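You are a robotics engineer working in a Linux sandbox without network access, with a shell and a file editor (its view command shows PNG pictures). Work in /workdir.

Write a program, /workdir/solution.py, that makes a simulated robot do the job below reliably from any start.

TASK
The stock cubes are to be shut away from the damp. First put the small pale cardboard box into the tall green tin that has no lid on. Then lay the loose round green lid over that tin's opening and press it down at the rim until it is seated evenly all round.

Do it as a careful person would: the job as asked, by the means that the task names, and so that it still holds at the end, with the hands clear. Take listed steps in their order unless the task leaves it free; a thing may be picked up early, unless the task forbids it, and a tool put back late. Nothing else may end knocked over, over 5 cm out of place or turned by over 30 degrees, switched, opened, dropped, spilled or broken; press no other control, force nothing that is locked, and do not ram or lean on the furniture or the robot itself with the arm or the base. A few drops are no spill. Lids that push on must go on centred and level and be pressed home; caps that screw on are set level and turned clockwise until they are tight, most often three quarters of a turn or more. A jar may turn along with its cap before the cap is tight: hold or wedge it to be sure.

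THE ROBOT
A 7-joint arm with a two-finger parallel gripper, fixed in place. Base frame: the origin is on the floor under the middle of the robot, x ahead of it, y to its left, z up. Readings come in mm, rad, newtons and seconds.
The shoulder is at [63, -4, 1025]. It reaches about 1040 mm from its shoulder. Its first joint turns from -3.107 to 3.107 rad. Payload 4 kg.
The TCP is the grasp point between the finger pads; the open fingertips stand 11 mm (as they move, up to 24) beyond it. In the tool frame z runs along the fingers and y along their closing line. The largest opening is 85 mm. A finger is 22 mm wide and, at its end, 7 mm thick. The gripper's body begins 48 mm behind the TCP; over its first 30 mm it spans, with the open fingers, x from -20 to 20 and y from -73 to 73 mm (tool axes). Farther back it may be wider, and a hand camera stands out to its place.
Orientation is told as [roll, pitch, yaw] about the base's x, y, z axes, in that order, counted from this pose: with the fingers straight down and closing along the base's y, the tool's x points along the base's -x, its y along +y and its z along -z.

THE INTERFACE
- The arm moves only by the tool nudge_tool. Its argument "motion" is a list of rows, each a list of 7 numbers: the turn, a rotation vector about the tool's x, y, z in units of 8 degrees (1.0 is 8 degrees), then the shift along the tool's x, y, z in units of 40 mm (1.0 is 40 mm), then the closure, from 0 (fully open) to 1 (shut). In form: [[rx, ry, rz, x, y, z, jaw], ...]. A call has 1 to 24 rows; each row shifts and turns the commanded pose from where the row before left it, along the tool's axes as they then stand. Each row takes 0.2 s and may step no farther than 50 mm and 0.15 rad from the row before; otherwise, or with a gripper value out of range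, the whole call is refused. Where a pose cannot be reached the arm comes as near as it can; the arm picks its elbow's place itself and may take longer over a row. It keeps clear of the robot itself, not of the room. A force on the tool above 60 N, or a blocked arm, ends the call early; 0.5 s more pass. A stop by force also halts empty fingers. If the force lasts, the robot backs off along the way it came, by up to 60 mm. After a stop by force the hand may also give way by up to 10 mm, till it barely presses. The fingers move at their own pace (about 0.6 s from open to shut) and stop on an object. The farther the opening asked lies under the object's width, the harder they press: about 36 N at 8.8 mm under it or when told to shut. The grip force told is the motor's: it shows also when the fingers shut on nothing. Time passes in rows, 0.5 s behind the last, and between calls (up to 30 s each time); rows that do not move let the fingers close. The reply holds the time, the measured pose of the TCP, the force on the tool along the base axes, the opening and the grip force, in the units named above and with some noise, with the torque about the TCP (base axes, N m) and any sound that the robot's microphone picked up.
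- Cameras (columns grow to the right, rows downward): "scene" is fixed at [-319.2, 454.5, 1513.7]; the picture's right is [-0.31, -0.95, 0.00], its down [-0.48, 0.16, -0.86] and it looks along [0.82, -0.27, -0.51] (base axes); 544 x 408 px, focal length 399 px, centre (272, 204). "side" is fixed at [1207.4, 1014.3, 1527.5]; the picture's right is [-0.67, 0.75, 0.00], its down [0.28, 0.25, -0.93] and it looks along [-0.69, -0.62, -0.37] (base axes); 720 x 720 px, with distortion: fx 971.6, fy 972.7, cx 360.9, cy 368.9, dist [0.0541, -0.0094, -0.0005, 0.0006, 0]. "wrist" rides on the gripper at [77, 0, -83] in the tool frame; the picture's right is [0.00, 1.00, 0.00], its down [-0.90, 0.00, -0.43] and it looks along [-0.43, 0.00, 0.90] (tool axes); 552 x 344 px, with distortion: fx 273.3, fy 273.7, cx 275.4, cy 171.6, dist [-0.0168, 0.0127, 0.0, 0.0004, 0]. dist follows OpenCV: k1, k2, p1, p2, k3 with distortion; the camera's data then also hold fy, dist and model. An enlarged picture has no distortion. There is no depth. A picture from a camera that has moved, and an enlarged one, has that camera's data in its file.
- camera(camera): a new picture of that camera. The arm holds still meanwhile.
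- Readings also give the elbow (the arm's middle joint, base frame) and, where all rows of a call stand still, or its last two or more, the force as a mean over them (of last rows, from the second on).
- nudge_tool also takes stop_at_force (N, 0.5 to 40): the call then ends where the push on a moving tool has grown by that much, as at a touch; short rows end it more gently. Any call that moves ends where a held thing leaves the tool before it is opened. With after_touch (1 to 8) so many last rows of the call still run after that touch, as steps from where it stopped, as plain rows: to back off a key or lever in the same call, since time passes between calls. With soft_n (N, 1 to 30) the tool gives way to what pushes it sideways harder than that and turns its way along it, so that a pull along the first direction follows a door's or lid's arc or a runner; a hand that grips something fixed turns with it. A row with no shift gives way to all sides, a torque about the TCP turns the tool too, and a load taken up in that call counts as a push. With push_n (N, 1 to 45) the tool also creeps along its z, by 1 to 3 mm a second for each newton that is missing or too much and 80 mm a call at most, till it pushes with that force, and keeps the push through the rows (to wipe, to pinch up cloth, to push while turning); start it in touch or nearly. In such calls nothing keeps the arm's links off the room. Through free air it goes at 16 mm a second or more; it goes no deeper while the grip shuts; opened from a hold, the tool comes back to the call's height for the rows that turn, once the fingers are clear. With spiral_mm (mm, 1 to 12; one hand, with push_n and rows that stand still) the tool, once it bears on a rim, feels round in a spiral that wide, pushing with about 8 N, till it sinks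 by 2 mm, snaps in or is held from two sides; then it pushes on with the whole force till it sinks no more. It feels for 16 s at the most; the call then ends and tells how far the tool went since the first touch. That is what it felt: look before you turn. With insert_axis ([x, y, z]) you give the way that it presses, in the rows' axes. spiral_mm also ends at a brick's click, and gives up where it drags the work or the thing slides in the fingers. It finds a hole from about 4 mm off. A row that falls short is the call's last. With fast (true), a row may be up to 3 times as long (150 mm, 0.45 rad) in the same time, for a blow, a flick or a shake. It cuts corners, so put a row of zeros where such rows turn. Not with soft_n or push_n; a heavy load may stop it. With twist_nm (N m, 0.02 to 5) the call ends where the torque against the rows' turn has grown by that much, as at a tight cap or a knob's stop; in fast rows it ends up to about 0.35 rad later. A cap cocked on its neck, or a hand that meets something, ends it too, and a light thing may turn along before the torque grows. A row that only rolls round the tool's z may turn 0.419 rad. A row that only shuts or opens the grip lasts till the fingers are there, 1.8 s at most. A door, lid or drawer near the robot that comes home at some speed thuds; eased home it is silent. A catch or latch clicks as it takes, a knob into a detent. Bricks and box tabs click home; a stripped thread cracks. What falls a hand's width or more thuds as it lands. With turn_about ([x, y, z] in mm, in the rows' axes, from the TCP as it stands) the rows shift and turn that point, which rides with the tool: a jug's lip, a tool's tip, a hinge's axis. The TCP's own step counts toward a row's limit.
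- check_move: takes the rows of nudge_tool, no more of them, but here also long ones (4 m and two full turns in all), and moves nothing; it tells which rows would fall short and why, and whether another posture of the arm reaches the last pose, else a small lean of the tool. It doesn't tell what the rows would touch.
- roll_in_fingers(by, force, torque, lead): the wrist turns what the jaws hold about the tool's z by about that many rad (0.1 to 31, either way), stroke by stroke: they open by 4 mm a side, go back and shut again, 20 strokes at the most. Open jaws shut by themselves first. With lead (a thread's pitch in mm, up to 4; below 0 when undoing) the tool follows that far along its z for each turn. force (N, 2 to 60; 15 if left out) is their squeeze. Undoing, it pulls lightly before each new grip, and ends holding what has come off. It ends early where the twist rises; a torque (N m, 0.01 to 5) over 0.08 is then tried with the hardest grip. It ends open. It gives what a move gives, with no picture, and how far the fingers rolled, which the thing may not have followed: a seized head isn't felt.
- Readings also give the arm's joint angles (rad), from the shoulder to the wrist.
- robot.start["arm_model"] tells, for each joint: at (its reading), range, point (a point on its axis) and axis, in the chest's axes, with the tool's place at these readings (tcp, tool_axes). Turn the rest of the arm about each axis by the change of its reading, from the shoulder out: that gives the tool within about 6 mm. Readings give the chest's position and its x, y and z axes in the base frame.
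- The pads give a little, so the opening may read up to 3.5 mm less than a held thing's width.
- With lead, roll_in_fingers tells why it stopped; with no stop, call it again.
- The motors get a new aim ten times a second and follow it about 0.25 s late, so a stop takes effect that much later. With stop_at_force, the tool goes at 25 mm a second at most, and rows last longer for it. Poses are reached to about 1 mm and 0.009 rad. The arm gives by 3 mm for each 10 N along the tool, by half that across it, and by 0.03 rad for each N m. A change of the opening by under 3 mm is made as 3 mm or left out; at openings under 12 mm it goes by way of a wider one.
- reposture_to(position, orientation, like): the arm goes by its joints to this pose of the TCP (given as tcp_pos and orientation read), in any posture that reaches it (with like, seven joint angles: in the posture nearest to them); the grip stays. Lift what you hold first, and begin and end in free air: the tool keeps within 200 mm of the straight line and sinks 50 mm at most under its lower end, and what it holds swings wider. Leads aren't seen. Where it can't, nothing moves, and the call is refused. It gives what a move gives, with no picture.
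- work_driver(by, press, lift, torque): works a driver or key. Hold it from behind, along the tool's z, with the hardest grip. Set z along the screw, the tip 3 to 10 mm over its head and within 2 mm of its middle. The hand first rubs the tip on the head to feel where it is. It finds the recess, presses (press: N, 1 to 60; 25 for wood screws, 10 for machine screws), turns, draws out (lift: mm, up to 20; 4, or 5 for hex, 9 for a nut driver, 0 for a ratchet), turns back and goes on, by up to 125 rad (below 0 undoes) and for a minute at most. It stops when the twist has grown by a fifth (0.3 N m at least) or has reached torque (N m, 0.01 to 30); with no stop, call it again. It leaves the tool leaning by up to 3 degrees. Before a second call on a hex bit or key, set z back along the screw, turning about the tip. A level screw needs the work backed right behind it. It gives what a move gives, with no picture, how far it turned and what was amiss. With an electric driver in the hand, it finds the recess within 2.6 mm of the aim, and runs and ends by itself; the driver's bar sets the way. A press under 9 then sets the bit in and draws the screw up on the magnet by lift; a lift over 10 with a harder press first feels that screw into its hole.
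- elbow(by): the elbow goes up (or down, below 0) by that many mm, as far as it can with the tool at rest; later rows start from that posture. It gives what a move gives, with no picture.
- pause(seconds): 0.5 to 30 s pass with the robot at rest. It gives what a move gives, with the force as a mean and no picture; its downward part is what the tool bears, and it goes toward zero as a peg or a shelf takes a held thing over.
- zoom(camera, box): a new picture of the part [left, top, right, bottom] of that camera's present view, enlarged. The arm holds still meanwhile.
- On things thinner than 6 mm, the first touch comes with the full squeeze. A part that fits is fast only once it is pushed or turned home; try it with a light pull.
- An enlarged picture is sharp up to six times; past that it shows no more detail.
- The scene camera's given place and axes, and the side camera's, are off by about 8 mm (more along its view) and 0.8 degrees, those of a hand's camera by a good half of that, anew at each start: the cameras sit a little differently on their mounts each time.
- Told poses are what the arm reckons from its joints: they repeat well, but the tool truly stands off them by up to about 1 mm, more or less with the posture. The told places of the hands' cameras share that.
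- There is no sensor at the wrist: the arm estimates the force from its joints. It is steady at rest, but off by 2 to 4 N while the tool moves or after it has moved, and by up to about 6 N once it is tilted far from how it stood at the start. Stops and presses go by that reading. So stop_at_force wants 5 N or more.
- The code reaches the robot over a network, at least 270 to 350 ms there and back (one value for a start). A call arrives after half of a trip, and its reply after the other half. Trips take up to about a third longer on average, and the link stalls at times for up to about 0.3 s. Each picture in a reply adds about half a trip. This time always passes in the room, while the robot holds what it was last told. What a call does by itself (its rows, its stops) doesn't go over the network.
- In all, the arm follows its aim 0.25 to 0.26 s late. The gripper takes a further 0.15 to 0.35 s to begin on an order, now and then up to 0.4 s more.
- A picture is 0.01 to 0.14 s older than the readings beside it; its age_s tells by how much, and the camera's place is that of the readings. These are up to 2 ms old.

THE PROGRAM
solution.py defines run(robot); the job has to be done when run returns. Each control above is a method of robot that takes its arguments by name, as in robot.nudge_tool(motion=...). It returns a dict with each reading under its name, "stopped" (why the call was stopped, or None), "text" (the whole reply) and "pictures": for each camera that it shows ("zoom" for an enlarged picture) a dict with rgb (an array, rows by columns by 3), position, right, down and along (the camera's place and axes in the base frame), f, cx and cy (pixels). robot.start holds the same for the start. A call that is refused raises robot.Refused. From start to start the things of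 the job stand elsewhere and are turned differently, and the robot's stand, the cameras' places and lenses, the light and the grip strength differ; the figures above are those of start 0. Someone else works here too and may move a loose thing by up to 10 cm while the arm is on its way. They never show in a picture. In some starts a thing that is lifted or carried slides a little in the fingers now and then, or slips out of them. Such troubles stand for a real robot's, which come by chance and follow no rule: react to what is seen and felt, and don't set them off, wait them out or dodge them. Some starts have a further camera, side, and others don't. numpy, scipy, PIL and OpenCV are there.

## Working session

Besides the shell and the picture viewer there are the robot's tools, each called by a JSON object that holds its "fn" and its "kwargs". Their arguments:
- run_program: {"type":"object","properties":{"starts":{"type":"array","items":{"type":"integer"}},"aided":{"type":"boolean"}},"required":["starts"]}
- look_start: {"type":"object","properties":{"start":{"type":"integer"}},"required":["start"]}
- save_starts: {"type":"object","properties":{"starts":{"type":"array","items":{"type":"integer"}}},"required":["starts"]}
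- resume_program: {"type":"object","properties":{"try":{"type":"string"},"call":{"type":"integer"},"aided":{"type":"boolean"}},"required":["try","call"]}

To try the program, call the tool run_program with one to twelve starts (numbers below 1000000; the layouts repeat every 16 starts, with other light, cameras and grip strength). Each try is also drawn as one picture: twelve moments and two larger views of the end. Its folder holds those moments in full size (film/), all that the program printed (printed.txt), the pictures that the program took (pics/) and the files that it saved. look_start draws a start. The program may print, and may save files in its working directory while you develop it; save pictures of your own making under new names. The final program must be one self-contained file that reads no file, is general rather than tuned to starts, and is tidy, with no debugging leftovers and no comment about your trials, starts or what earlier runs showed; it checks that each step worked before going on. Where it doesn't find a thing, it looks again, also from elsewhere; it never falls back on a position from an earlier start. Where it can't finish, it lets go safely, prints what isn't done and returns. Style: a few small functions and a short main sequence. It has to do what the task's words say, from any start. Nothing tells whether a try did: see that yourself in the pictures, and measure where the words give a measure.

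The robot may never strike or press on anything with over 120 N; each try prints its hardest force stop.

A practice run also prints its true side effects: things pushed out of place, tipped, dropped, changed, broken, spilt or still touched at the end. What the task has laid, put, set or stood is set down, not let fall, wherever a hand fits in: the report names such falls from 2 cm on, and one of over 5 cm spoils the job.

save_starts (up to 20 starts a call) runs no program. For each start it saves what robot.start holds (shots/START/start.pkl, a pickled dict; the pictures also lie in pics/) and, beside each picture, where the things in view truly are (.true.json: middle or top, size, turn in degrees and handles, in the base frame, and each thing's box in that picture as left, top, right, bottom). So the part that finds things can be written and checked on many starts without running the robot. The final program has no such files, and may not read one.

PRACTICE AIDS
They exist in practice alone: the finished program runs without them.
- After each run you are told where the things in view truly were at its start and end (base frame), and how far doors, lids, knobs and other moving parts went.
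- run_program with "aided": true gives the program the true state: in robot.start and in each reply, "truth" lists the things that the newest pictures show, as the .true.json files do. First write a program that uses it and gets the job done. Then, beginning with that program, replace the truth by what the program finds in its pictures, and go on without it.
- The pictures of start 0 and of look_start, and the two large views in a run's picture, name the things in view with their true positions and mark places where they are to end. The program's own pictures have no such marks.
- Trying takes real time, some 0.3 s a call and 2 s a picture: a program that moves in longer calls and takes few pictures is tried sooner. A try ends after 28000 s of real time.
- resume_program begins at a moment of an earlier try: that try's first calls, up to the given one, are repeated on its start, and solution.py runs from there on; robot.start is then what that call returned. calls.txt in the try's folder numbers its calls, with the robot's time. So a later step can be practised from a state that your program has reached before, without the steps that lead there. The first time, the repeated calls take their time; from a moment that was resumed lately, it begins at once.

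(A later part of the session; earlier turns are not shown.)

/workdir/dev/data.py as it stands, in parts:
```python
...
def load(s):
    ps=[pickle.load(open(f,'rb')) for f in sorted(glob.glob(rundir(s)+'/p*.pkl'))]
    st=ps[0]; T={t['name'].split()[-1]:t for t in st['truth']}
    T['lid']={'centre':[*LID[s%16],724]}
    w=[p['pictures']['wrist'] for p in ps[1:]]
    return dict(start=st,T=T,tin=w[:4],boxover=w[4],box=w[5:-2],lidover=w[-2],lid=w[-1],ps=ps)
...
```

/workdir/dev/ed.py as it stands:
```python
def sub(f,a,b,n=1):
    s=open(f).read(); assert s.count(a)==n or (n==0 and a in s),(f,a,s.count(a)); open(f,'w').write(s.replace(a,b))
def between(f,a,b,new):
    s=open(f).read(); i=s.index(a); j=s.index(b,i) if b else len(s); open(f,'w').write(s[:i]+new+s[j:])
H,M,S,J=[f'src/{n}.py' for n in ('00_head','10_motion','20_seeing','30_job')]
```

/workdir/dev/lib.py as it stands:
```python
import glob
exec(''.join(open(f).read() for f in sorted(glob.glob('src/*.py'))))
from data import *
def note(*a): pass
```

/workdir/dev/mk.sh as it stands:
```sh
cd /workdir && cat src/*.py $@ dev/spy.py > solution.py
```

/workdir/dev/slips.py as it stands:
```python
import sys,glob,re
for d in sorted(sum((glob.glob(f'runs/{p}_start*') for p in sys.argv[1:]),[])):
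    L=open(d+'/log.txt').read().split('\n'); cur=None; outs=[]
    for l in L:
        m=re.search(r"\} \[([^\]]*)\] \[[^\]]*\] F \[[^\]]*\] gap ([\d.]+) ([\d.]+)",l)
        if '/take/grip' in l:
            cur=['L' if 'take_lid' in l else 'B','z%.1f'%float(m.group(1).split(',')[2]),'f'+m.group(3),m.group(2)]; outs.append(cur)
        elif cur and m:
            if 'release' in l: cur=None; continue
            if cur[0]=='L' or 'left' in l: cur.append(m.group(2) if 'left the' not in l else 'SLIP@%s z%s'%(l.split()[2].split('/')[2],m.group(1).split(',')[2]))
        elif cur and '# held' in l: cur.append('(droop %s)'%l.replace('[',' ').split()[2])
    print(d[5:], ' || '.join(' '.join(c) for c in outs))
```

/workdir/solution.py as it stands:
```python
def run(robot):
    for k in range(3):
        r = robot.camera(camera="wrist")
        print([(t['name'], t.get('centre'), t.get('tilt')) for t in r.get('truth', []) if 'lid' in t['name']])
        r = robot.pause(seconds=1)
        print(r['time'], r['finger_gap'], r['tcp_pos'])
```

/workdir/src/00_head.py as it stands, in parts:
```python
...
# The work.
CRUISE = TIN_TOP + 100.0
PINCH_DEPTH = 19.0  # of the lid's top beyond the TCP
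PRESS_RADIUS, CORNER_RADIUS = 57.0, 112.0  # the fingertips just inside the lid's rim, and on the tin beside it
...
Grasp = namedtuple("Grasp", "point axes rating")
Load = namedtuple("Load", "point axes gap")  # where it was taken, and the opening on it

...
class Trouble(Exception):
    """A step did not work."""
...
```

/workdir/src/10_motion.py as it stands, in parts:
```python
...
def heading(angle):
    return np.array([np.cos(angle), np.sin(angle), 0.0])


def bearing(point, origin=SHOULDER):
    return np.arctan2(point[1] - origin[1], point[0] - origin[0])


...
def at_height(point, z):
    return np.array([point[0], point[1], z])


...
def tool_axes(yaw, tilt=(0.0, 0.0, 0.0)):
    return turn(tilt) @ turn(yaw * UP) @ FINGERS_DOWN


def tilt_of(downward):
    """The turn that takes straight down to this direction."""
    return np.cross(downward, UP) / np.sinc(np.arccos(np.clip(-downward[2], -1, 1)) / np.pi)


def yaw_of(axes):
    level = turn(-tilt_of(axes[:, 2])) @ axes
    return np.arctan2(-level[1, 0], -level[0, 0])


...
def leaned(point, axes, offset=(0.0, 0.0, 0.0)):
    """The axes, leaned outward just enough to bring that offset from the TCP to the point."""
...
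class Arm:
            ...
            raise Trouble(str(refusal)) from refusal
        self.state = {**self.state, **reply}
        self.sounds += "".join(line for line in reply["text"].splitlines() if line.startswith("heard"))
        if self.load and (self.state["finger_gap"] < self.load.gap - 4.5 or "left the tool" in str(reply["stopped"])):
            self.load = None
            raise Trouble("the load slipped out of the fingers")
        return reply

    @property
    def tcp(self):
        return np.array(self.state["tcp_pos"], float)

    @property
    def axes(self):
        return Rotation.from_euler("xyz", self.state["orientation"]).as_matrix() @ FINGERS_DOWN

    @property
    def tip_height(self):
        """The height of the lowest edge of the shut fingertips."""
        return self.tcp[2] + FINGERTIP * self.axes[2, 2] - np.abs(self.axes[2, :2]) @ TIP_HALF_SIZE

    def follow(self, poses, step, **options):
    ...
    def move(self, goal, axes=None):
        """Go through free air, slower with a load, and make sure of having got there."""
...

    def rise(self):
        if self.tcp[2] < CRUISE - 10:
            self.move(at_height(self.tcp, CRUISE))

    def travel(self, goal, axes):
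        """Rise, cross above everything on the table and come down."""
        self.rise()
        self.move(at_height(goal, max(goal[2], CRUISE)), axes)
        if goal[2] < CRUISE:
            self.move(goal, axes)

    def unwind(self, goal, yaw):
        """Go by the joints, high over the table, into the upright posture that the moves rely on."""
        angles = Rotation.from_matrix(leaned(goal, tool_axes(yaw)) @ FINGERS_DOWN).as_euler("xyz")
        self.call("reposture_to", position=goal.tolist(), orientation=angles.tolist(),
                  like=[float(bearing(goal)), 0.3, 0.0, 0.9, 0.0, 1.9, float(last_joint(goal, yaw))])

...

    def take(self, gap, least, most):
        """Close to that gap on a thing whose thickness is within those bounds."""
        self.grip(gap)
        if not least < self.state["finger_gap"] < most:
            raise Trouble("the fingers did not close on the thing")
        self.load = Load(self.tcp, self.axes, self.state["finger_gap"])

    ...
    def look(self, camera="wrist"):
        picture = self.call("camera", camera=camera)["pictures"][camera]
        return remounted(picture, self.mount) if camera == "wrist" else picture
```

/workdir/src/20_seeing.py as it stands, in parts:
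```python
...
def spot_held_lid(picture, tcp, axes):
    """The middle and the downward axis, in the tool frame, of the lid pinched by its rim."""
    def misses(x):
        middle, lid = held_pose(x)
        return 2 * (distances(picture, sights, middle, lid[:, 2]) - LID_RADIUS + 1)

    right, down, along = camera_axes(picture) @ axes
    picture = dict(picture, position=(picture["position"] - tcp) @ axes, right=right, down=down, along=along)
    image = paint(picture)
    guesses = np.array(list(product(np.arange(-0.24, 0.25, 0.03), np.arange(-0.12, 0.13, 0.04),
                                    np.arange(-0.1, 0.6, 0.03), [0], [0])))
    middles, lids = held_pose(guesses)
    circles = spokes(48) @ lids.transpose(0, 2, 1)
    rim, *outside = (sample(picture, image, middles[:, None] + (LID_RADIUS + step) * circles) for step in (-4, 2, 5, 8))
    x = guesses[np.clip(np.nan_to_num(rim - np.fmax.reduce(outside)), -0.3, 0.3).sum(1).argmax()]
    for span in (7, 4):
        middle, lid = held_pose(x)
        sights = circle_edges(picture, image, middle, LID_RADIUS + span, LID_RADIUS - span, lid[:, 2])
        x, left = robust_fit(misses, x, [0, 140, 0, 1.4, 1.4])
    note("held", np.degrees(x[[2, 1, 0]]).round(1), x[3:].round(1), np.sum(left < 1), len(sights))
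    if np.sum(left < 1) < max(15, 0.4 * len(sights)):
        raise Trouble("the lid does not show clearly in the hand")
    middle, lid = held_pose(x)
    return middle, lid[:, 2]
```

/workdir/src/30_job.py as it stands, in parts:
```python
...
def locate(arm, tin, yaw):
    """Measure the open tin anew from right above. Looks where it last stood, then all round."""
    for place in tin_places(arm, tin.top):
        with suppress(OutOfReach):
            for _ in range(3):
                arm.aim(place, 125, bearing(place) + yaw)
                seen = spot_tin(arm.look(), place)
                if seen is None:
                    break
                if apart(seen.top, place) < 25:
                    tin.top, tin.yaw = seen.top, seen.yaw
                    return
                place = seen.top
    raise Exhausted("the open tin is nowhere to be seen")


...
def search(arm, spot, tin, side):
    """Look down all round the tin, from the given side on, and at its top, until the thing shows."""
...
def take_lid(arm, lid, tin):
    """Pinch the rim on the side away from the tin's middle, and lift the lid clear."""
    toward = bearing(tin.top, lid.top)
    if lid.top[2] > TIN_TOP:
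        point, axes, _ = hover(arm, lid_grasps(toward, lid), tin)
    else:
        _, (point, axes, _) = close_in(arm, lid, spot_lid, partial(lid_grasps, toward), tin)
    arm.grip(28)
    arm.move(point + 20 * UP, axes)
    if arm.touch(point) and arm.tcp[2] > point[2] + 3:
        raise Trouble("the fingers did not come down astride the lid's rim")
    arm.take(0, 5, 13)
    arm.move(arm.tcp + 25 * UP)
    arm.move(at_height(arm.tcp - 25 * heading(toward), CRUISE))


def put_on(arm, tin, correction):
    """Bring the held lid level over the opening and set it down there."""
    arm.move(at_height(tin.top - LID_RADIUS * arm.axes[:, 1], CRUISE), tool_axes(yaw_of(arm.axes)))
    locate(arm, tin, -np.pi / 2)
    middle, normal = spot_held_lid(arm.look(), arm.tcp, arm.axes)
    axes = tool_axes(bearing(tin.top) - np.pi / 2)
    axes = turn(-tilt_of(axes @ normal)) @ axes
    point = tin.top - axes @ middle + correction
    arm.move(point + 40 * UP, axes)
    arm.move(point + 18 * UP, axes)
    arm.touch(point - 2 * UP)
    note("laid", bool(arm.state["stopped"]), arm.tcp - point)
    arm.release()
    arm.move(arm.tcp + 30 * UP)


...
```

{"fn": "resume_program", "kwargs": {"try": "079_start58", "call": 51, "aided": true}}

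```text
start 58: the program ran to its end; ended at 110 s after 6 calls; force stops 0; side effects: old tin/cap is still touched; picture: runs/082_start58/film.png
truly, at the start (base frame, mm): stock cube box middle [710.0, 215.0, 758.0], turned -75.0 degrees; stained cracker tin middle [432.0, 276.0, 894.0], turned 46.0 degrees
truly, at the end (base frame, mm): stock cube box middle [446.0, 269.0, 760.0], turned -29.0 degrees; stained cracker tin middle [432.0, 276.0, 894.0], turned 46.0 degrees; stained tin lid middle [202.0, 533.0, 1120.0], turned 140.0 degrees
truly, parts that move: dial turns from 0 (shut) to 355 (open) degrees: 0 at the start, 0 to 0 on the way, 0 at the end
[('stained tin lid', [202.0, 532.0, 1121.0], 18)]
105.5 9.9 [145.5, 582.1, 1168.0]
[('stained tin lid', [202.0, 533.0, 1120.0], 18)]
107.8 9.9 [145.5, 582.2, 1167.9]
[('stained tin lid', [202.0, 533.0, 1120.0], 18)]
110.1 9.9 [145.5, 582.2, 1167.9]
```

View /workdir/runs/080_start58/film.png

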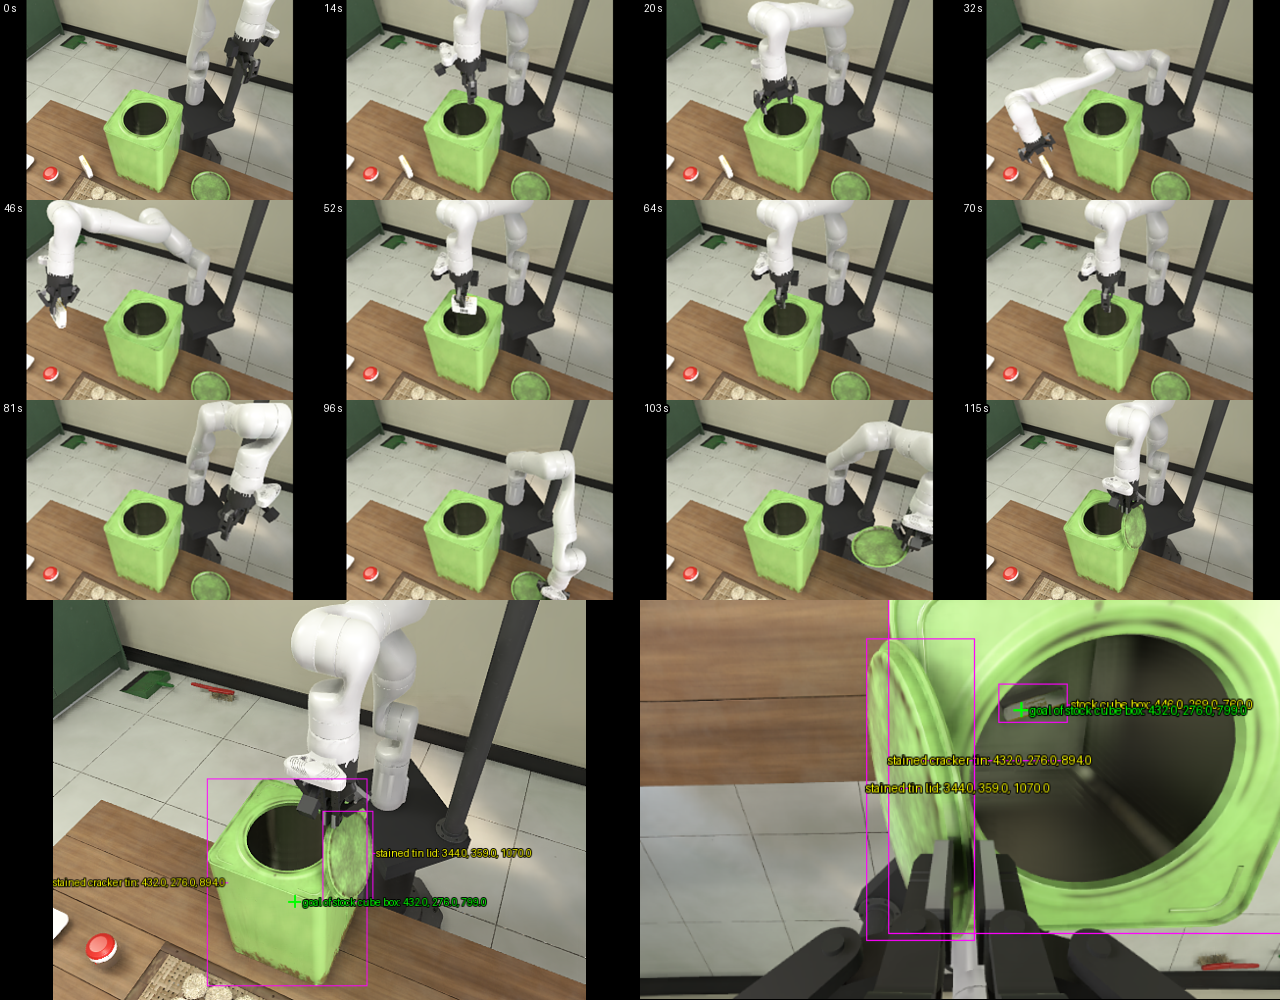

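```bash
cd /workdir && cp -r src src_old3 && python - <<'EOF'
import sys; sys.path.insert(0,'dev')
from ed import *
sub(H,'CRUISE = TIN_TOP + 100.0\n','CRUISE, LID_CRUISE = TIN_TOP + 100.0, TIN_TOP + 200.0  # the lid must clear the tin even if it hangs down\n')
sub(H,'Load = namedtuple("Load", "point axes gap")  # where it was taken, and the opening on it','Load = namedtuple("Load", "point axes gap cruise")  # where it was taken, the opening on it, the height to carry it at')
between(M,'    def rise(self):','    def unwind','''    def rise(self):
        if self.tcp[2] < self.cruise - 10:
            self.move(at_height(self.tcp, self.cruise))

    def travel(self, goal, axes):
        """Rise, cross above everything on the table and come down."""
        self.rise()
        self.move(at_height(goal, max(goal[2], self.cruise)), axes)
        if goal[2] < self.cruise:
            self.move(goal, axes)

''')
sub(M,'''    @property
    def tip_height''','''    @property
    def cruise(self):
        return self.load.cruise if self.load else CRUISE

    @property
    def tip_height''')
sub(M,'def take(self, gap, least, most):','def take(self, gap, least, most, cruise=CRUISE):')
sub(M,'Load(self.tcp, self.axes, self.state["finger_gap"])','Load(self.tcp, self.axes, self.state["finger_gap"], cruise)')
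sub(J,'arm.take(0, 5, 13)','arm.take(0, 5, 13, LID_CRUISE)')
sub(J,'25 * heading(toward), CRUISE))','25 * heading(toward), LID_CRUISE))')
sub(J,'arm.aim(place, 125,','arm.aim(place, 140,')
sub(J,'''    arm.move(at_height(tin.top - LID_RADIUS * arm.axes[:, 1], CRUISE), tool_axes(yaw_of(arm.axes)))
    locate(arm, tin, -np.pi / 2)
    middle, normal = spot_held_lid(arm.look(), arm.tcp, arm.axes)
    axes = tool_axes(bearing(tin.top) - np.pi / 2)
''','''    axes = tool_axes(bearing(tin.top) - np.pi / 2)
    arm.move(at_height(tin.top - LID_RADIUS * axes[:, 1], LID_CRUISE), axes)
    if spot_held_lid(arm.look(), arm.tcp, arm.axes)[1][2] < np.cos(0.72):
        raise Trouble("the lid hangs too steeply in the fingers")
    locate(arm, tin, -np.pi / 2)
    middle, normal = spot_held_lid(arm.look(), arm.tcp, arm.axes)
''')
sub(S,'np.arange(-0.1, 0.6, 0.03)','np.arange(-0.1, 0.9, 0.03)')
EOF
python - <<'EOF'
import sys; sys.path.insert(0,'/workdir/dev')
import os; os.chdir('/workdir')
from lib import *
for r in (350,450,520,600,650,700,750):
    print(r,[round(float(np.linalg.norm(tilt_of(leaned(at_height(SHOULDER+r*heading(1),z),tool_axes(0))[:,2]))),2) for z in (CRUISE,LID_CRUISE)])
EOF
sh dev/mk.sh
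```

```text
350 [0.0, 0.09]
450 [0.0, 0.15]
520 [0.0, 0.22]
600 [0.14, 0.39]
650 [0.28, 0.51]
700 [0.41, 0.62]
750 [0.55, 0.74]
```

{"fn": "run_program", "kwargs": {"starts": [57,58,63,35,40,68,69,70,71,72,73,74], "aided": true}}

```text
start 57: the program ran to its end; ended at 462 s after 208 calls; force stops 0; side effects: none; picture: runs/083_start57/film.png
truly, at the start (base frame, mm): stock cube box middle [798.0, 116.0, 756.0], turned -28.0 degrees; stained cracker tin middle [566.0, 330.0, 895.0], turned -54.0 degrees
truly, at the end (base frame, mm): stock cube box middle [585.0, 327.0, 761.0], turned 138.0 degrees; stained cracker tin middle [566.0, 329.0, 895.0], turned -54.0 degrees
truly, parts that move: dial turns from 0 (shut) to 355 (open) degrees: 0 at the start, 0 to 0 on the way, 0 at the end; kitchen scale tare button slides from 0 (shut) to 2 (open) mm: -0 at the start, -0 to -0 on the way, -0 at the end
Not done: seat the lid on the tin (the fingers did not come down astride the lid's rim).

start 58: the program crashed; ended at 143 s after 70 calls; force stops 0; side effects: old tin/cap is still touched; picture: runs/083_start58/film.png
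truly, at the start (base frame, mm): stock cube box middle [710.0, 215.0, 758.0], turned -75.0 degrees; stained cracker tin middle [432.0, 276.0, 894.0], turned 46.0 degrees
truly, at the end (base frame, mm): stock cube box middle [452.0, 266.0, 760.0], turned -29.0 degrees; stained cracker tin middle [432.0, 276.0, 894.0], turned 46.0 degrees; stained tin lid middle [401.0, 252.0, 1182.0], turned -140.0 degrees
truly, parts that move: dial turns from 0 (shut) to 355 (open) degrees: 0 at the start, 0 to 0 on the way, 0 at the end
Traceback (most recent call last):
  File "solution.py", line 822, in persist
    return step(arm, tin)
  File "solution.py", line 799, in shut_tin
    put_on(arm, tin, correction)
    ~~~~~~^^^^^^^^^^^^^^^^^^^^^^
  File "solution.py", line 694, in put_on
    if spot_held_lid(arm.look(), arm.tcp, arm.axes)[1][2] < np.cos(0.72):
       ~~~~~~~~~~~~~^^^^^^^^^^^^^^^^^^^^^^^^^^^^^^^
  File "solution.py", line 509, in spot_held_lid
    raise Trouble("the lid does not show clearly in the hand")
<run_path>.Trouble: the lid does not show clearly in the hand

During handling of the above exception, another exception occurred:

Traceback (most recent call last):
  File "solution.py", line 871, in _run
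    return _main(spy)
  File "solution.py", line 836, in run
    persist(step, arm, tin)
    ~~~~~~~^^^^^^^^^^^^^^^^
  File "solution.py", line 825, in persist
    let_go(arm)
    ~~~~~~^^^^^
  File "solution.py", line 809, in let_go
    point, axes, _ = arm.load
    ^^^^^^^^^^^^^^
ValueError: too many values to unpack (expected 3)

start 63: the program crashed; ended at 196 s after 91 calls; force stops 0; side effects: old tin/cap is still touched; picture: runs/083_start63/film.png
truly, at the start (base frame, mm): stock cube box middle [637.0, 173.0, 756.0], turned 145.0 degrees; stained cracker tin middle [465.0, 342.0, 894.0], turned -31.0 degrees
truly, at the end (base frame, mm): stock cube box middle [464.0, 345.0, 760.0], turned 158.0 degrees; stained cracker tin middle [465.0, 342.0, 894.0], turned -31.0 degrees; stained tin lid middle [444.0, 321.0, 1190.0], turned -147.0 degrees
truly, parts that move: dial turns from 0 (shut) to 355 (open) degrees: 0 at the start, 0 to 0 on the way, 0 at the end
Traceback (most recent call last):
  File "solution.py", line 822, in persist
    return step(arm, tin)
  File "solution.py", line 799, in shut_tin
    put_on(arm, tin, correction)
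    ~~~~~~^^^^^^^^^^^^^^^^^^^^^^
  File "solution.py", line 694, in put_on
    if spot_held_lid(arm.look(), arm.tcp, arm.axes)[1][2] < np.cos(0.72):
       ~~~~~~~~~~~~~^^^^^^^^^^^^^^^^^^^^^^^^^^^^^^^
  File "solution.py", line 509, in spot_held_lid
    raise Trouble("the lid does not show clearly in the hand")
<run_path>.Trouble: the lid does not show clearly in the hand

During handling of the above exception, another exception occurred:

Traceback (most recent call last):
  File "solution.py", line 871, in _run
    return _main(spy)
  File "solution.py", line 836, in run
    persist(step, arm, tin)
    ~~~~~~~^^^^^^^^^^^^^^^^
  File "solution.py", line 825, in persist
    let_go(arm)
    ~~~~~~^^^^^
  File "solution.py", line 809, in let_go
    point, axes, _ = arm.load
    ^^^^^^^^^^^^^^
ValueError: too many values to unpack (expected 3)

start 35: the program ran to its end; ended at 342 s after 162 calls; force stops 0; side effects: none; picture: runs/083_start35/film.png
truly, at the start (base frame, mm): stock cube box middle [598.0, 64.0, 756.0], turned 178.0 degrees; stained cracker tin middle [453.0, 247.0, 894.0], turned 165.0 degrees
truly, at the end (base frame, mm): stock cube box middle [452.0, 251.0, 760.0], turned 144.0 degrees; stained cracker tin middle [454.0, 247.0, 894.0], turned 165.0 degrees; stained tin lid middle [454.0, 247.0, 1066.0], turned -133.0 degrees
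truly, parts that move: dial turns from 0 (shut) to 355 (open) degrees: 0 at the start, 0 to 0 on the way, 0 at the end
The box is in the tin, and the lid is seated all round.

start 40: the program ran to its end; ended at 361 s after 164 calls; force stops 0; side effects: none; picture: runs/083_start40/film.png
truly, at the start (base frame, mm): stock cube box middle [687.0, 169.0, 756.0], turned -117.0 degrees; stained cracker tin middle [507.0, 330.0, 894.0], turned -22.0 degrees
truly, at the end (base frame, mm): stock cube box middle [447.0, 303.0, 736.0], turned 148.0 degrees; stained cracker tin middle [507.0, 330.0, 894.0], turned -22.0 degrees; stained tin lid middle [508.0, 330.0, 1066.0], turned -128.0 degrees
truly, parts that move: dial turns from 0 (shut) to 355 (open) degrees: 0 at the start, 0 to 0 on the way, 0 at the end
The box is in the tin, and the lid is seated all round.

start 68: the program ran to its end; ended at 319 s after 149 calls; force stops 0; side effects: none; picture: runs/083_start68/film.png
truly, at the start (base frame, mm): stock cube box middle [712.0, 149.0, 756.0], turned -12.0 degrees; stained cracker tin middle [480.0, 231.0, 894.0], turned -133.0 degrees
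truly, at the end (base frame, mm): stock cube box middle [498.0, 220.0, 760.0], turned -37.0 degrees; stained cracker tin middle [480.0, 231.0, 894.0], turned -132.0 degrees; stained tin lid middle [481.0, 231.0, 1066.0], turned -135.0 degrees
truly, parts that move: dial turns from 0 (shut) to 355 (open) degrees: 0 at the start, 0 to 0 on the way, 0 at the end
The box is in the tin, and the lid is seated all round.

start 69: the program ran to its end; ended at 365 s after 167 calls; force stops 0; side effects: none; picture: runs/083_start69/film.png
truly, at the start (base frame, mm): stock cube box middle [583.0, 63.0, 756.0], turned -57.0 degrees; stained cracker tin middle [467.0, 281.0, 894.0], turned -56.0 degrees
truly, at the end (base frame, mm): stock cube box middle [484.0, 270.0, 760.0], turned -30.0 degrees; stained cracker tin middle [468.0, 281.0, 894.0], turned -56.0 degrees; stained tin lid middle [468.0, 281.0, 1066.0], turned -160.0 degrees
truly, parts that move: dial turns from 0 (shut) to 355 (open) degrees: 0 at the start, 0 to 0 on the way, 0 at the end
The box is in the tin, and the lid is seated all round.

start 70: the program ran to its end; ended at 459 s after 198 calls; force stops 0; side effects: none; picture: runs/083_start70/film.png
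truly, at the start (base frame, mm): stock cube box middle [570.0, 115.0, 756.0], turned 32.0 degrees; stained cracker tin middle [426.0, 328.0, 894.0], turned 153.0 degrees
truly, at the end (base frame, mm): stock cube box middle [443.0, 320.0, 760.0], turned -23.0 degrees; stained cracker tin middle [426.0, 328.0, 894.0], turned 153.0 degrees
truly, parts that move: dial turns from 0 (shut) to 355 (open) degrees: 0 at the start, 0 to 0 on the way, 0 at the end
Not done: seat the lid on the tin (the fingers did not come down astride the lid's rim).

start 71: the program ran to its end; ended at 277 s after 134 calls; force stops 0; side effects: none; picture: runs/083_start71/film.png
truly, at the start (base frame, mm): stock cube box middle [683.0, 219.0, 756.0], turned -29.0 degrees; stained cracker tin middle [364.0, 371.0, 894.0], turned -146.0 degrees
truly, at the end (base frame, mm): stock cube box middle [360.0, 373.0, 760.0], turned -18.0 degrees; stained cracker tin middle [364.0, 371.0, 894.0], turned -146.0 degrees; stained tin lid middle [364.0, 372.0, 1066.0], turned -115.0 degrees
truly, parts that move: dial turns from 0 (shut) to 355 (open) degrees: 0 at the start, 0 to 0 on the way, 0 at the end
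The box is in the tin, and the lid is seated all round.

start 72: the program ran to its end; ended at 352 s after 164 calls; force stops 0; side effects: none; picture: runs/083_start72/film.png
truly, at the start (base frame, mm): stock cube box middle [687.0, 169.0, 756.0], turned -117.0 degrees; stained cracker tin middle [507.0, 330.0, 894.0], turned -22.0 degrees
truly, at the end (base frame, mm): stock cube box middle [473.0, 350.0, 760.0], turned 146.0 degrees; stained cracker tin middle [507.0, 330.0, 894.0], turned -22.0 degrees; stained tin lid middle [507.0, 330.0, 1066.0], turned -128.0 degrees
truly, parts that move: dial turns from 0 (shut) to 355 (open) degrees: 0 at the start, 0 to 0 on the way, 0 at the end
The box is in the tin, and the lid is seated all round.

start 73: the program ran to its end; ended at 281 s after 135 calls; force stops 0; side effects: none; picture: runs/083_start73/film.png
truly, at the start (base frame, mm): stock cube box middle [798.0, 116.0, 756.0], turned -28.0 degrees; stained cracker tin middle [566.0, 330.0, 895.0], turned -54.0 degrees
truly, at the end (base frame, mm): stock cube box middle [556.0, 353.0, 761.0], turned -33.0 degrees; stained cracker tin middle [566.0, 330.0, 895.0], turned -54.0 degrees; stained tin lid middle [563.0, 329.0, 1068.0], turned -158.0 degrees
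truly, parts that move: dial turns from 0 (shut) to 355 (open) degrees: 0 at the start, 0 to 0 on the way, 0 at the end; kitchen scale tare button slides from 0 (shut) to 2 (open) mm: -0 at the start, -0 to -0 on the way, -0 at the end
The box is in the tin, and the lid is seated all round.

start 74: the program ran to its end; ended at 293 s after 137 calls; force stops 0; side effects: none; picture: runs/083_start74/film.png
truly, at the start (base frame, mm): stock cube box middle [710.0, 215.0, 758.0], turned -75.0 degrees; stained cracker tin middle [432.0, 276.0, 894.0], turned 46.0 degrees
truly, at the end (base frame, mm): stock cube box middle [413.0, 286.0, 760.0], turned -25.0 degrees; stained cracker tin middle [432.0, 277.0, 894.0], turned 46.0 degrees; stained tin lid middle [433.0, 277.0, 1066.0], turned -142.0 degrees
truly, parts that move: dial turns from 0 (shut) to 355 (open) degrees: 0 at the start, 0 to 0 on the way, 0 at the end
The box is in the tin, and the lid is seated all round.
```

```bash
cd /workdir && python dev/rep.py 083 | sed -e 's/.*inside [0-9.]*//' | cut -c1-900; python dev/slips.py 083
```

```text
 on 0.02(-10,3) l0.34 (79/120) room184 l0.38 (114/114) {thud@63} | TROUBLE the load slipped out of the fingers on 0.02(-10,3) l0.11 (66/67) room217 l0.37 (113/113) held 18.3 0.5 1.6 -0.1 -1.5 76 91 t0.04 (78/78) held 18.5 0.6 1.3 -0.2 -1.3 79 92 laid 6.9 on 0.21(0,0) T[453 247 1068] plate -0.3 -0.3 -0.1 -0.4 e1.2 F5 {snap@126} >0.1 e-0.2 F4 >-0.2 e-0.1 F4 >-0.0 e-0.3 F1 >-0.2 e-0.2 F3 >-0.2 END [454 247 1066] 0
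 on 0.01(69,-27) l0.31 (68/120) room134 l0.38 (114/114) | TROUBLE the load slipped out of the fingers on 0.01(84,58) l0.32 (74/120) room150 l0.37 (113/114) | TROUBLE the load slipped out of the fingers on 0.01(84,60) l0.31 (73/120) room155 l0.37 (113/113) held 11.9 -0.6 0.7 -0.8 -0.4 54 70 t0.1 (79/79) held 12.1 -0.6 0.1 -0.4 0.4 61 71 laid 4.1 on 0.26(0,0) T[507 330 1068] plate -1.2 -1.0 -1.2 -2.1 e1.8 F1 {snap@127} >0.3 e-0.0 F3 >-0.0 e-0.1 F1 >-0.1 e0.0 F3 >0.1 e0.1 F0 >0.3 END [508 330 1066] 0
 on 0.01(-111,-80) l0.32 (89/120) room174 l0.37 (114/114) | TROUBLE the load slipped out of the fingers {thud@55} on 0.01(116,-2) l0.31 (107/120) room169 l0.29 (52/113) | TROUBLE the fingers did not close on the thing on 0.01(72,100) l0.3 (101/120) room172 l0.27 (44/114) | TROUBLE the fingers did not come down astride the lid's rim on 0.02(110,4) l0.31 (108/120) room172 l0.28 (44/113) | TROUBLE the fingers did not come down astride the lid's rim on 0.01(72,100) l0.3 (100/120) room172 l0.27 (49/113) | TROUBLE the fingers did not come down astride the lid's rim on 0.02(117,-2) l0.31 (114/120) room172 l0.27 (37/114) | TROUBLE the fingers did not come down astride the lid's rim on 0.02(116,0) l0.31 (108/120) room171 l0.26 (51/112) | TROUBLE the fingers did not come down astride the lid's rim on 0.01(-111,-80) l0.3 (108/120) room172 l0.28 (50/114) | TROUBLE the fingers did not close on the th
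 on 0.01(-4,-10) l0.31 (63/120) room162 l0.36 (107/114) held 39.3 -0.2 0.9 1. -1. 18 58 | TROUBLE the lid does not show clearly in the hand END [400 252 1182] 57
 on 0.02(-10,2) l0.31 (60/120) room161 l0.35 (84/111) held 42.3 0.9 -4.7 0.9 -0.5 20 53 | TROUBLE the lid does not show clearly in the hand END [444 321 1190] 47
 on 0.02(-87,-28) l0.32 (67/120) room187 l0.37 (114/114) | TROUBLE the load slipped out of the fingers on 0.01(-87,-30) l0.32 (66/120) room187 l0.37 (114/114) held 17.3 -3.6 -4.7 1.4 -1.8 66 83 t0.06 (74/75) held 17.3 -3.7 -4.5 0.6 -2.3 63 84 laid 8.6 on 0.28(0,0) T[480 231 1068] plate -0.2 -0.4 -0.2 0.0 e1.3 F3 {snap@113} >0.1 e-0.1 F2 >0.1 e0.1 F4 >0.2 e-0.1 F2 >-0.2 e-0.1 F2 >0.1 END [481 231 1066] 0
 on 0.02(10,-2) l0.34 (66/120) room183 l0.38 (113/113) | TROUBLE the load slipped out of the fingers on 0.02(10,-2) l0.34 (79/120) room194 l0.37 (113/113) | TROUBLE the load slipped out of the fingers on 0.02(10,-2) l0.35 (94/120) room213 l0.37 (114/114) held 17.2 -0.3 -2.2 -0.5 -0.6 73 95 t0.08 (74/74) held 20.7 -0.3 -2. -1.5 -1.2 81 96 laid 5.8 on 0.23(2,0) T[468 281 1068] plate -0.8 -0.7 -0.6 -0.9 e1.7 F4 {snap@130} >0.1 e-0.4 F6 >-0.2 e0.1 F4 >0.1 e-0.1 F3 >-0.0 e0.1 F2 >0.1 END [468 281 1066] 0
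 on 0.02(-2,-12) l0.3 (61/120) room140 l0.37 (106/114) | TROUBLE the load slipped out of the fingers {thud@52} on 0.02(-2,-12) l0.31 (120/120) room105 l0.32 (45/113) | TROUBLE the fingers did not come down astride the lid's rim on 0.03(-3,-10) l0.31 (119/120) room105 l0.32 (55/113) | TROUBLE the fingers did not come down astride the lid's rim on 0.02(-3,-10) l0.31 (117/120) room105 l0.31 (57/112) | TROUBLE the fingers did not come down astride the lid's rim on 0.02(-3,-12) l0.31 (119/120) room105 l0.31 (44/113) | TROUBLE the fingers did not come down astride the lid's rim on 0.02(-3,-10) l0.31 (120/120) room105 l0.33 (44/113) | TROUBLE the fingers did not come down astride the lid's rim on 0.02(-3,-12) l0.31 (119/120) room105 l0.32 (44/112) | TROUBLE the fingers did not come down astride the lid's rim on 0.02(-2,-12) l0.31 (120/120) room105 l0.33 (57/113) | TROUBLE the fingers did not co
 on 0.02(12,-2) l0.27 (62/120) room69 l0.35 (81/113) held 9.8 -1.1 -6.7 -0.2 -1.2 42 67 t0.1 (73/73) held 10.3 -0.4 -6. -0.6 -1.2 43 63 laid 6.7 on 0.20(0,0) T[364 372 1068] plate -0.1 -0.2 -0.1 -0.1 e1.3 F3 {snap@98} >-0.3 e-0.2 F4 >-0.2 e-0.2 F5 >-0.2 e-0.2 F3 >-0.2 e-0.1 F4 >-0.1 END [364 372 1066] 0
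 on 0.02(60,50) l0.32 (72/120) room134 l0.38 (112/113) | TROUBLE the load slipped out of the fingers on 0.01(68,38) l0.32 (67/120) room137 l0.38 (112/112) | TROUBLE the load slipped out of the fingers on 0.02(60,50) l0.32 (65/120) room139 l0.36 (112/113) held 13.3 -1.1 -0.7 -0.5 -1.1 55 71 t0.07 (69/70) held 13.7 -0.6 -0.1 -1.5 -1.8 64 72 laid 7.4 on 0.20(0,0) T[507 330 1068] plate 0.1 -0.1 -0.0 -0.8 e1.8 F2 {snap@128} >0.4 e-0.0 F2 >-0.0 e0.0 F1 >0.0 e-0.2 F2 >-0.1 e-0.3 F0 >-0.2 END [507 330 1066] 0
 on 0.01(12,0) l0.33 (82/120) room173 l0.37 (112/114) held 12.8 0.4 4.8 -0.6 -1.5 60 74 t0.1 (76/76) held 13. 0.4 4.4 -0.7 -1. 63 70 laid 6.7 on 0.26(0,0) T[564 329 1070] plate 0.6 -0.4 -0.2 0.3 e1.2 F3 {snap@99} >-0.4 e0.4 F3 >0.5 e0.3 F0 >0.3 e-0.2 F4 >-0.6 e0.1 F1 >0.2 END [563 329 1068] 1
 on 0.01(12,4) l0.34 (73/120) room161 l0.37 (113/113) held 9.5 -0.2 -0.6 -0.5 -1.9 45 60 t0.13 (81/82) held 9.7 -0.1 -0.8 0.2 -1.8 48 60 laid 7.6 on 0.24(0,0) T[432 276 1068] plate -0.2 -0.3 -0.2 -0.1 e1.7 F5 {snap@100} >-0.1 e0.2 F2 >0.2 e0.0 F4 >0.0 e-0.1 F3 >-0.1 e0.1 F1 >0.1 END [433 277 1066] 0
083_start35 B z776.8 f20.0 23.7 SLIP@take_box z 1155.1 || B z776.7 f20.1 23.7 || L z747.1 f34.0 9.9 9.7 SLIP@take_lid z 1094.3 || L z746.9 f34.0 7.1 7.1 7.1 7.1 7.1 (droop 18.3) 7.1 7.1 (droop 18.5) 7.1 7.1 7.1
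083_start40 B z777.2 f19.0 23.8 || L z746.5 f20.3 10.1 9.8 SLIP@take_lid z 858.1 || L z746.0 f19.8 8.6 6.6 SLIP@take_lid z 870.6 || L z747.0 f19.7 7.0 7.0 7.0 7.0 7.0 (droop 11.9) 7.0 7.0 (droop 12.1) 7.0 7.0 7.0
083_start57 B z777.1 f17.9 23.6 || L z746.7 f29.9 9.2 8.8 2.8 || L z751.5 f20.1 0.0 || L z751.9 f20.3 0.0 || L z751.6 f19.9 0.0 || L z751.6 f20.1 0.0 || L z751.8 f20.0 0.0
083_start58 B z776.2 f15.1 23.9 SLIP@take_box z 873.9 || B z776.6 f14.7 23.9 || L z746.2 f24.7 10.3 9.9 9.9 8.7 8.7 (droop 39.3)
083_start63 B z777.2 f12.2 23.9 SLIP@take_box z 930.3 || B z777.7 f11.6 23.9 SLIP@take_box z 1039.6 || B z777.2 f11.2 23.9 SLIP@take_box z 926.1 || B z776.9 f11.9 23.9 || L z746.6 f20.1 10.5 10.1 10.1 8.8 (droop 42.3)
083_start68 B z777.2 f25.3 23.5 || L z746.8 f33.1 10.5 9.9 SLIP@take_lid z 852.4 || L z746.8 f32.8 9.9 9.5 9.5 8.2 7.5 (droop 17.3) 7.5 7.5 (droop 17.3) 7.1 7.1 7.1
083_start69 B z777.5 f31.4 23.6 || L z747.1 f33.2 9.2 8.8 SLIP@take_lid z 863.7 || L z745.7 f32.7 7.2 6.8 SLIP@take_lid z 916.0 || L z746.8 f32.8 7.2 7.2 7.2 7.2 7.2 (droop 17.2) 7.2 7.2 (droop 20.7) 7.2 7.2 7.2
083_start70 B z777.8 f29.8 23.7 || L z747.4 f31.3 9.2 8.8 2.9
083_start71 B z777.5 f36.2 23.5 || L z745.9 f37.9 7.7 7.2 7.2 7.2 (droop 9.8) 7.2 7.2 (droop 10.3) 7.2 7.2 7.2
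083_start72 B z777.1 f36.1 23.8 || L z747.0 f36.9 9.9 0.0 || L z747.0 f36.8 7.6 7.3 SLIP@take_lid z 848.4 || L z746.5 f36.8 7.3 6.9 7.3 7.3 7.3 (droop 13.3) 7.3 7.3 (droop 13.7) 7.3 7.3 7.3
083_start73 B z778.2 f14.5 23.7 || L z745.9 f24.7 9.1 8.8 8.8 8.8 (droop 12.8) 8.8 8.8 (droop 13.) 8.8 8.8 8.8
083_start74 B z778.0 f25.9 23.9 || L z745.6 f34.0 10.4 9.9 9.9 9.9 9.9 (droop 9.5) 9.9 9.9 (droop 9.7) 9.9 9.9 9.9
```

```bash
cd /workdir && cat > dev/modes.py <<'EOF'
import sys,glob,re
import numpy as np
rows=[]
for d in sorted(sum((glob.glob(f'runs/{p}_start*') for p in sys.argv[1:]),[])):
    lid=None
    L=open(d+'/log.txt').read().split('\n')
    for i,l in enumerate(L):
        m=re.search(r"\('lid', (\[.*?\]), ([-\d.]+), (\d+)\)",l)
        if m: lid=(np.array(eval(m.group(1))),float(m.group(2)),int(m.group(3)))
        m=re.search(r"\} (\[[^\]]*\]) (\[[^\]]*\]) F \[[^\]]*\] gap ([\d.]+) ([\d.]+)",l)
        if 'take_lid/take/grip' in l and lid and lid[2]<20:
            t=np.array(eval(m.group(1))); o=eval(m.group(2)); v=t-lid[0]
            ph=(np.degrees(np.arctan2(v[1],v[0]))-lid[1])%360
            nx=re.search(r"gap ([\d.]+)",L[i+1]).group(1)
            rows.append((round(ph,0),float(m.group(3)),float(nx),round(np.hypot(*v[:2]),1),round(v[2],1),float(m.group(4)),d[5:]))
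for r in sorted(rows): print(*r, end=' | ')
print()
R=np.array([r[:2] for r in rows if r[1]>5])
for n in range(4,65):
    c=abs(np.sum((R[:,1]-R[:,1].mean())*np.exp(1j*n*np.radians(R[:,0]))))/len(R)/R[:,1].std()
    if c>.35: print(n,round(c,2))
EOF
python dev/modes.py 051 061 078 079 083 | sed 's/_start/s/g'
```

```text
2.0 9.9 9.9 82.8 23.1 27.2 079s59 | 2.0 10.5 10.1 82.8 21.5 20.2 079s63 | 2.0 10.5 10.1 83.1 22.6 20.1 083s63 | 3.0 9.9 9.9 79.3 22.0 30.6 078s48 | 3.0 10.0 9.6 80.2 21.9 21.3 078s53 | 3.0 10.0 9.7 81.1 22.2 31.4 079s61 | 3.0 10.4 10.1 81.2 21.7 22.6 079s64 | 4.0 9.7 9.2 79.8 23.1 19.5 079s63 | 5.0 9.1 8.8 81.6 21.9 24.7 083s73 | 5.0 9.2 8.8 81.4 23.1 33.2 083s69 | 5.0 9.2 8.8 81.8 22.7 29.9 083s57 | 5.0 9.6 8.8 81.4 21.7 29.4 079s57 | 8.0 7.1 6.9 81.3 22.0 30.3 078s50 | 8.0 7.2 6.8 82.7 22.2 36.5 079s66 | 10.0 7.1 6.7 81.0 21.8 20.1 079s63 | 14.0 7.2 6.8 82.3 21.7 32.7 083s69 | 17.0 7.2 7.2 82.4 22.8 32.8 083s69 | 88.0 9.9 9.9 80.9 23.7 44.0 051s32 | 97.0 7.9 7.6 80.4 23.2 33.0 051s39 | 106.0 7.1 6.9 83.4 22.2 39.4 061s43 | 106.0 7.2 7.2 81.7 23.9 43.4 051s32 | 107.0 7.2 0.0 81.0 23.6 43.5 051s32 | 108.0 7.0 6.6 81.9 22.0 20.2 061s40 | 108.0 7.2 6.7 81.8 21.7 42.7 061s41 | 110.0 7.1 7.1 83.2 22.7 39.6 061s43 | 111.0 7.2 7.2 81.7 24.0 34.8 051s36 | 112.0 7.2 7.2 82.9 23.1 43.3 061s45 | 112.0 7.7 7.2 80.5 22.1 27.7 061s44 | 113.0 7.7 7.2 82.2 23.5 43.7 051s32 | 115.0 9.2 8.8 80.6 23.4 43.9 051s34 | 115.0 9.6 9.1 80.2 22.8 27.7 061s44 | 117.0 9.9 9.6 82.5 21.7 31.6 061s47 | 117.0 10.1 10.1 79.5 22.0 40.0 061s42 | 118.0 9.9 9.9 83.6 23.3 34.3 051s37 | 118.0 10.4 9.9 81.2 23.1 33.4 051s35 | 120.0 10.4 9.9 82.1 23.1 33.6 051s38 | 120.0 10.4 10.0 84.2 22.6 27.1 061s46 | 120.0 10.6 9.9 82.8 23.2 23.0 051s33 | 170.0 7.6 6.7 82.7 21.9 29.6 078s51 | 184.0 9.7 8.9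 83.5 22.8 31.3 079s61 | 242.0 10.4 10.0 81.9 25.8 29.9 079s57 | 245.0 10.0 9.6 82.3 22.9 29.8 079s57 | 338.0 7.6 7.2 73.6 22.4 30.1 079s57 | 340.0 7.1 6.7 83.6 21.8 29.4 078s51 | 343.0 7.1 7.1 82.2 22.9 34.0 083s35 | 344.0 7.3 6.9 81.8 22.5 36.8 083s72 | 346.0 7.0 7.0 81.4 23.0 19.7 083s40 | 350.0 7.2 6.8 80.3 21.7 31.3 078s54 | 352.0 7.3 6.6 82.3 22.5 39.0 078s55 | 353.0 7.6 7.3 82.6 23.0 36.8 083s72 | 353.0 7.7 7.2 81.4 21.9 37.9 083s71 | 355.0 8.6 6.6 82.8 22.0 19.8 083s40 | 355.0 9.2 8.8 81.9 23.4 31.3 083s70 | 355.0 9.7 0.0 80.0 22.0 30.3 078s54 | 356.0 9.4 9.4 81.5 23.4 33.0 079s65 | 356.0 9.7 9.7 79.7 23.5 27.9 079s62 | 356.0 9.9 0.0 81.8 23.0 36.9 083s72 | 356.0 10.1 9.5 78.8 21.7 38.5 079s56 | 357.0 9.9 9.5 81.1 22.8 32.8 083s68 | 357.0 10.5 10.1 81.2 21.4 29.8 078s51 | 358.0 9.9 9.7 82.6 23.1 34.0 083s35 | 358.0 9.9 9.9 80.6 24.1 24.6 079s58 | 358.0 10.1 9.8 82.0 22.5 20.3 083s40 | 358.0 10.3 9.9 80.5 22.2 24.7 083s58 | 358.0 10.4 9.9 81.2 23.1 31.2 078s48 | 359.0 10.4 9.9 82.7 22.8 42.0 079s60 | 359.0 10.4 9.9 82.9 21.6 34.0 083s74 | 359.0 10.4 10.1 81.6 22.6 37.1 078s52 | 359.0 10.5 9.9 81.1 22.2 20.1 079s67 | 359.0 10.5 9.9 81.8 22.8 33.1 083s68 | 359.0 10.5 10.1 79.8 23.1 42.6 078s49 | 
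6 0.37
8 0.43
9 0.53
11 0.45
12 0.63
14 0.36
15 0.56
18 0.5
21 0.39
```

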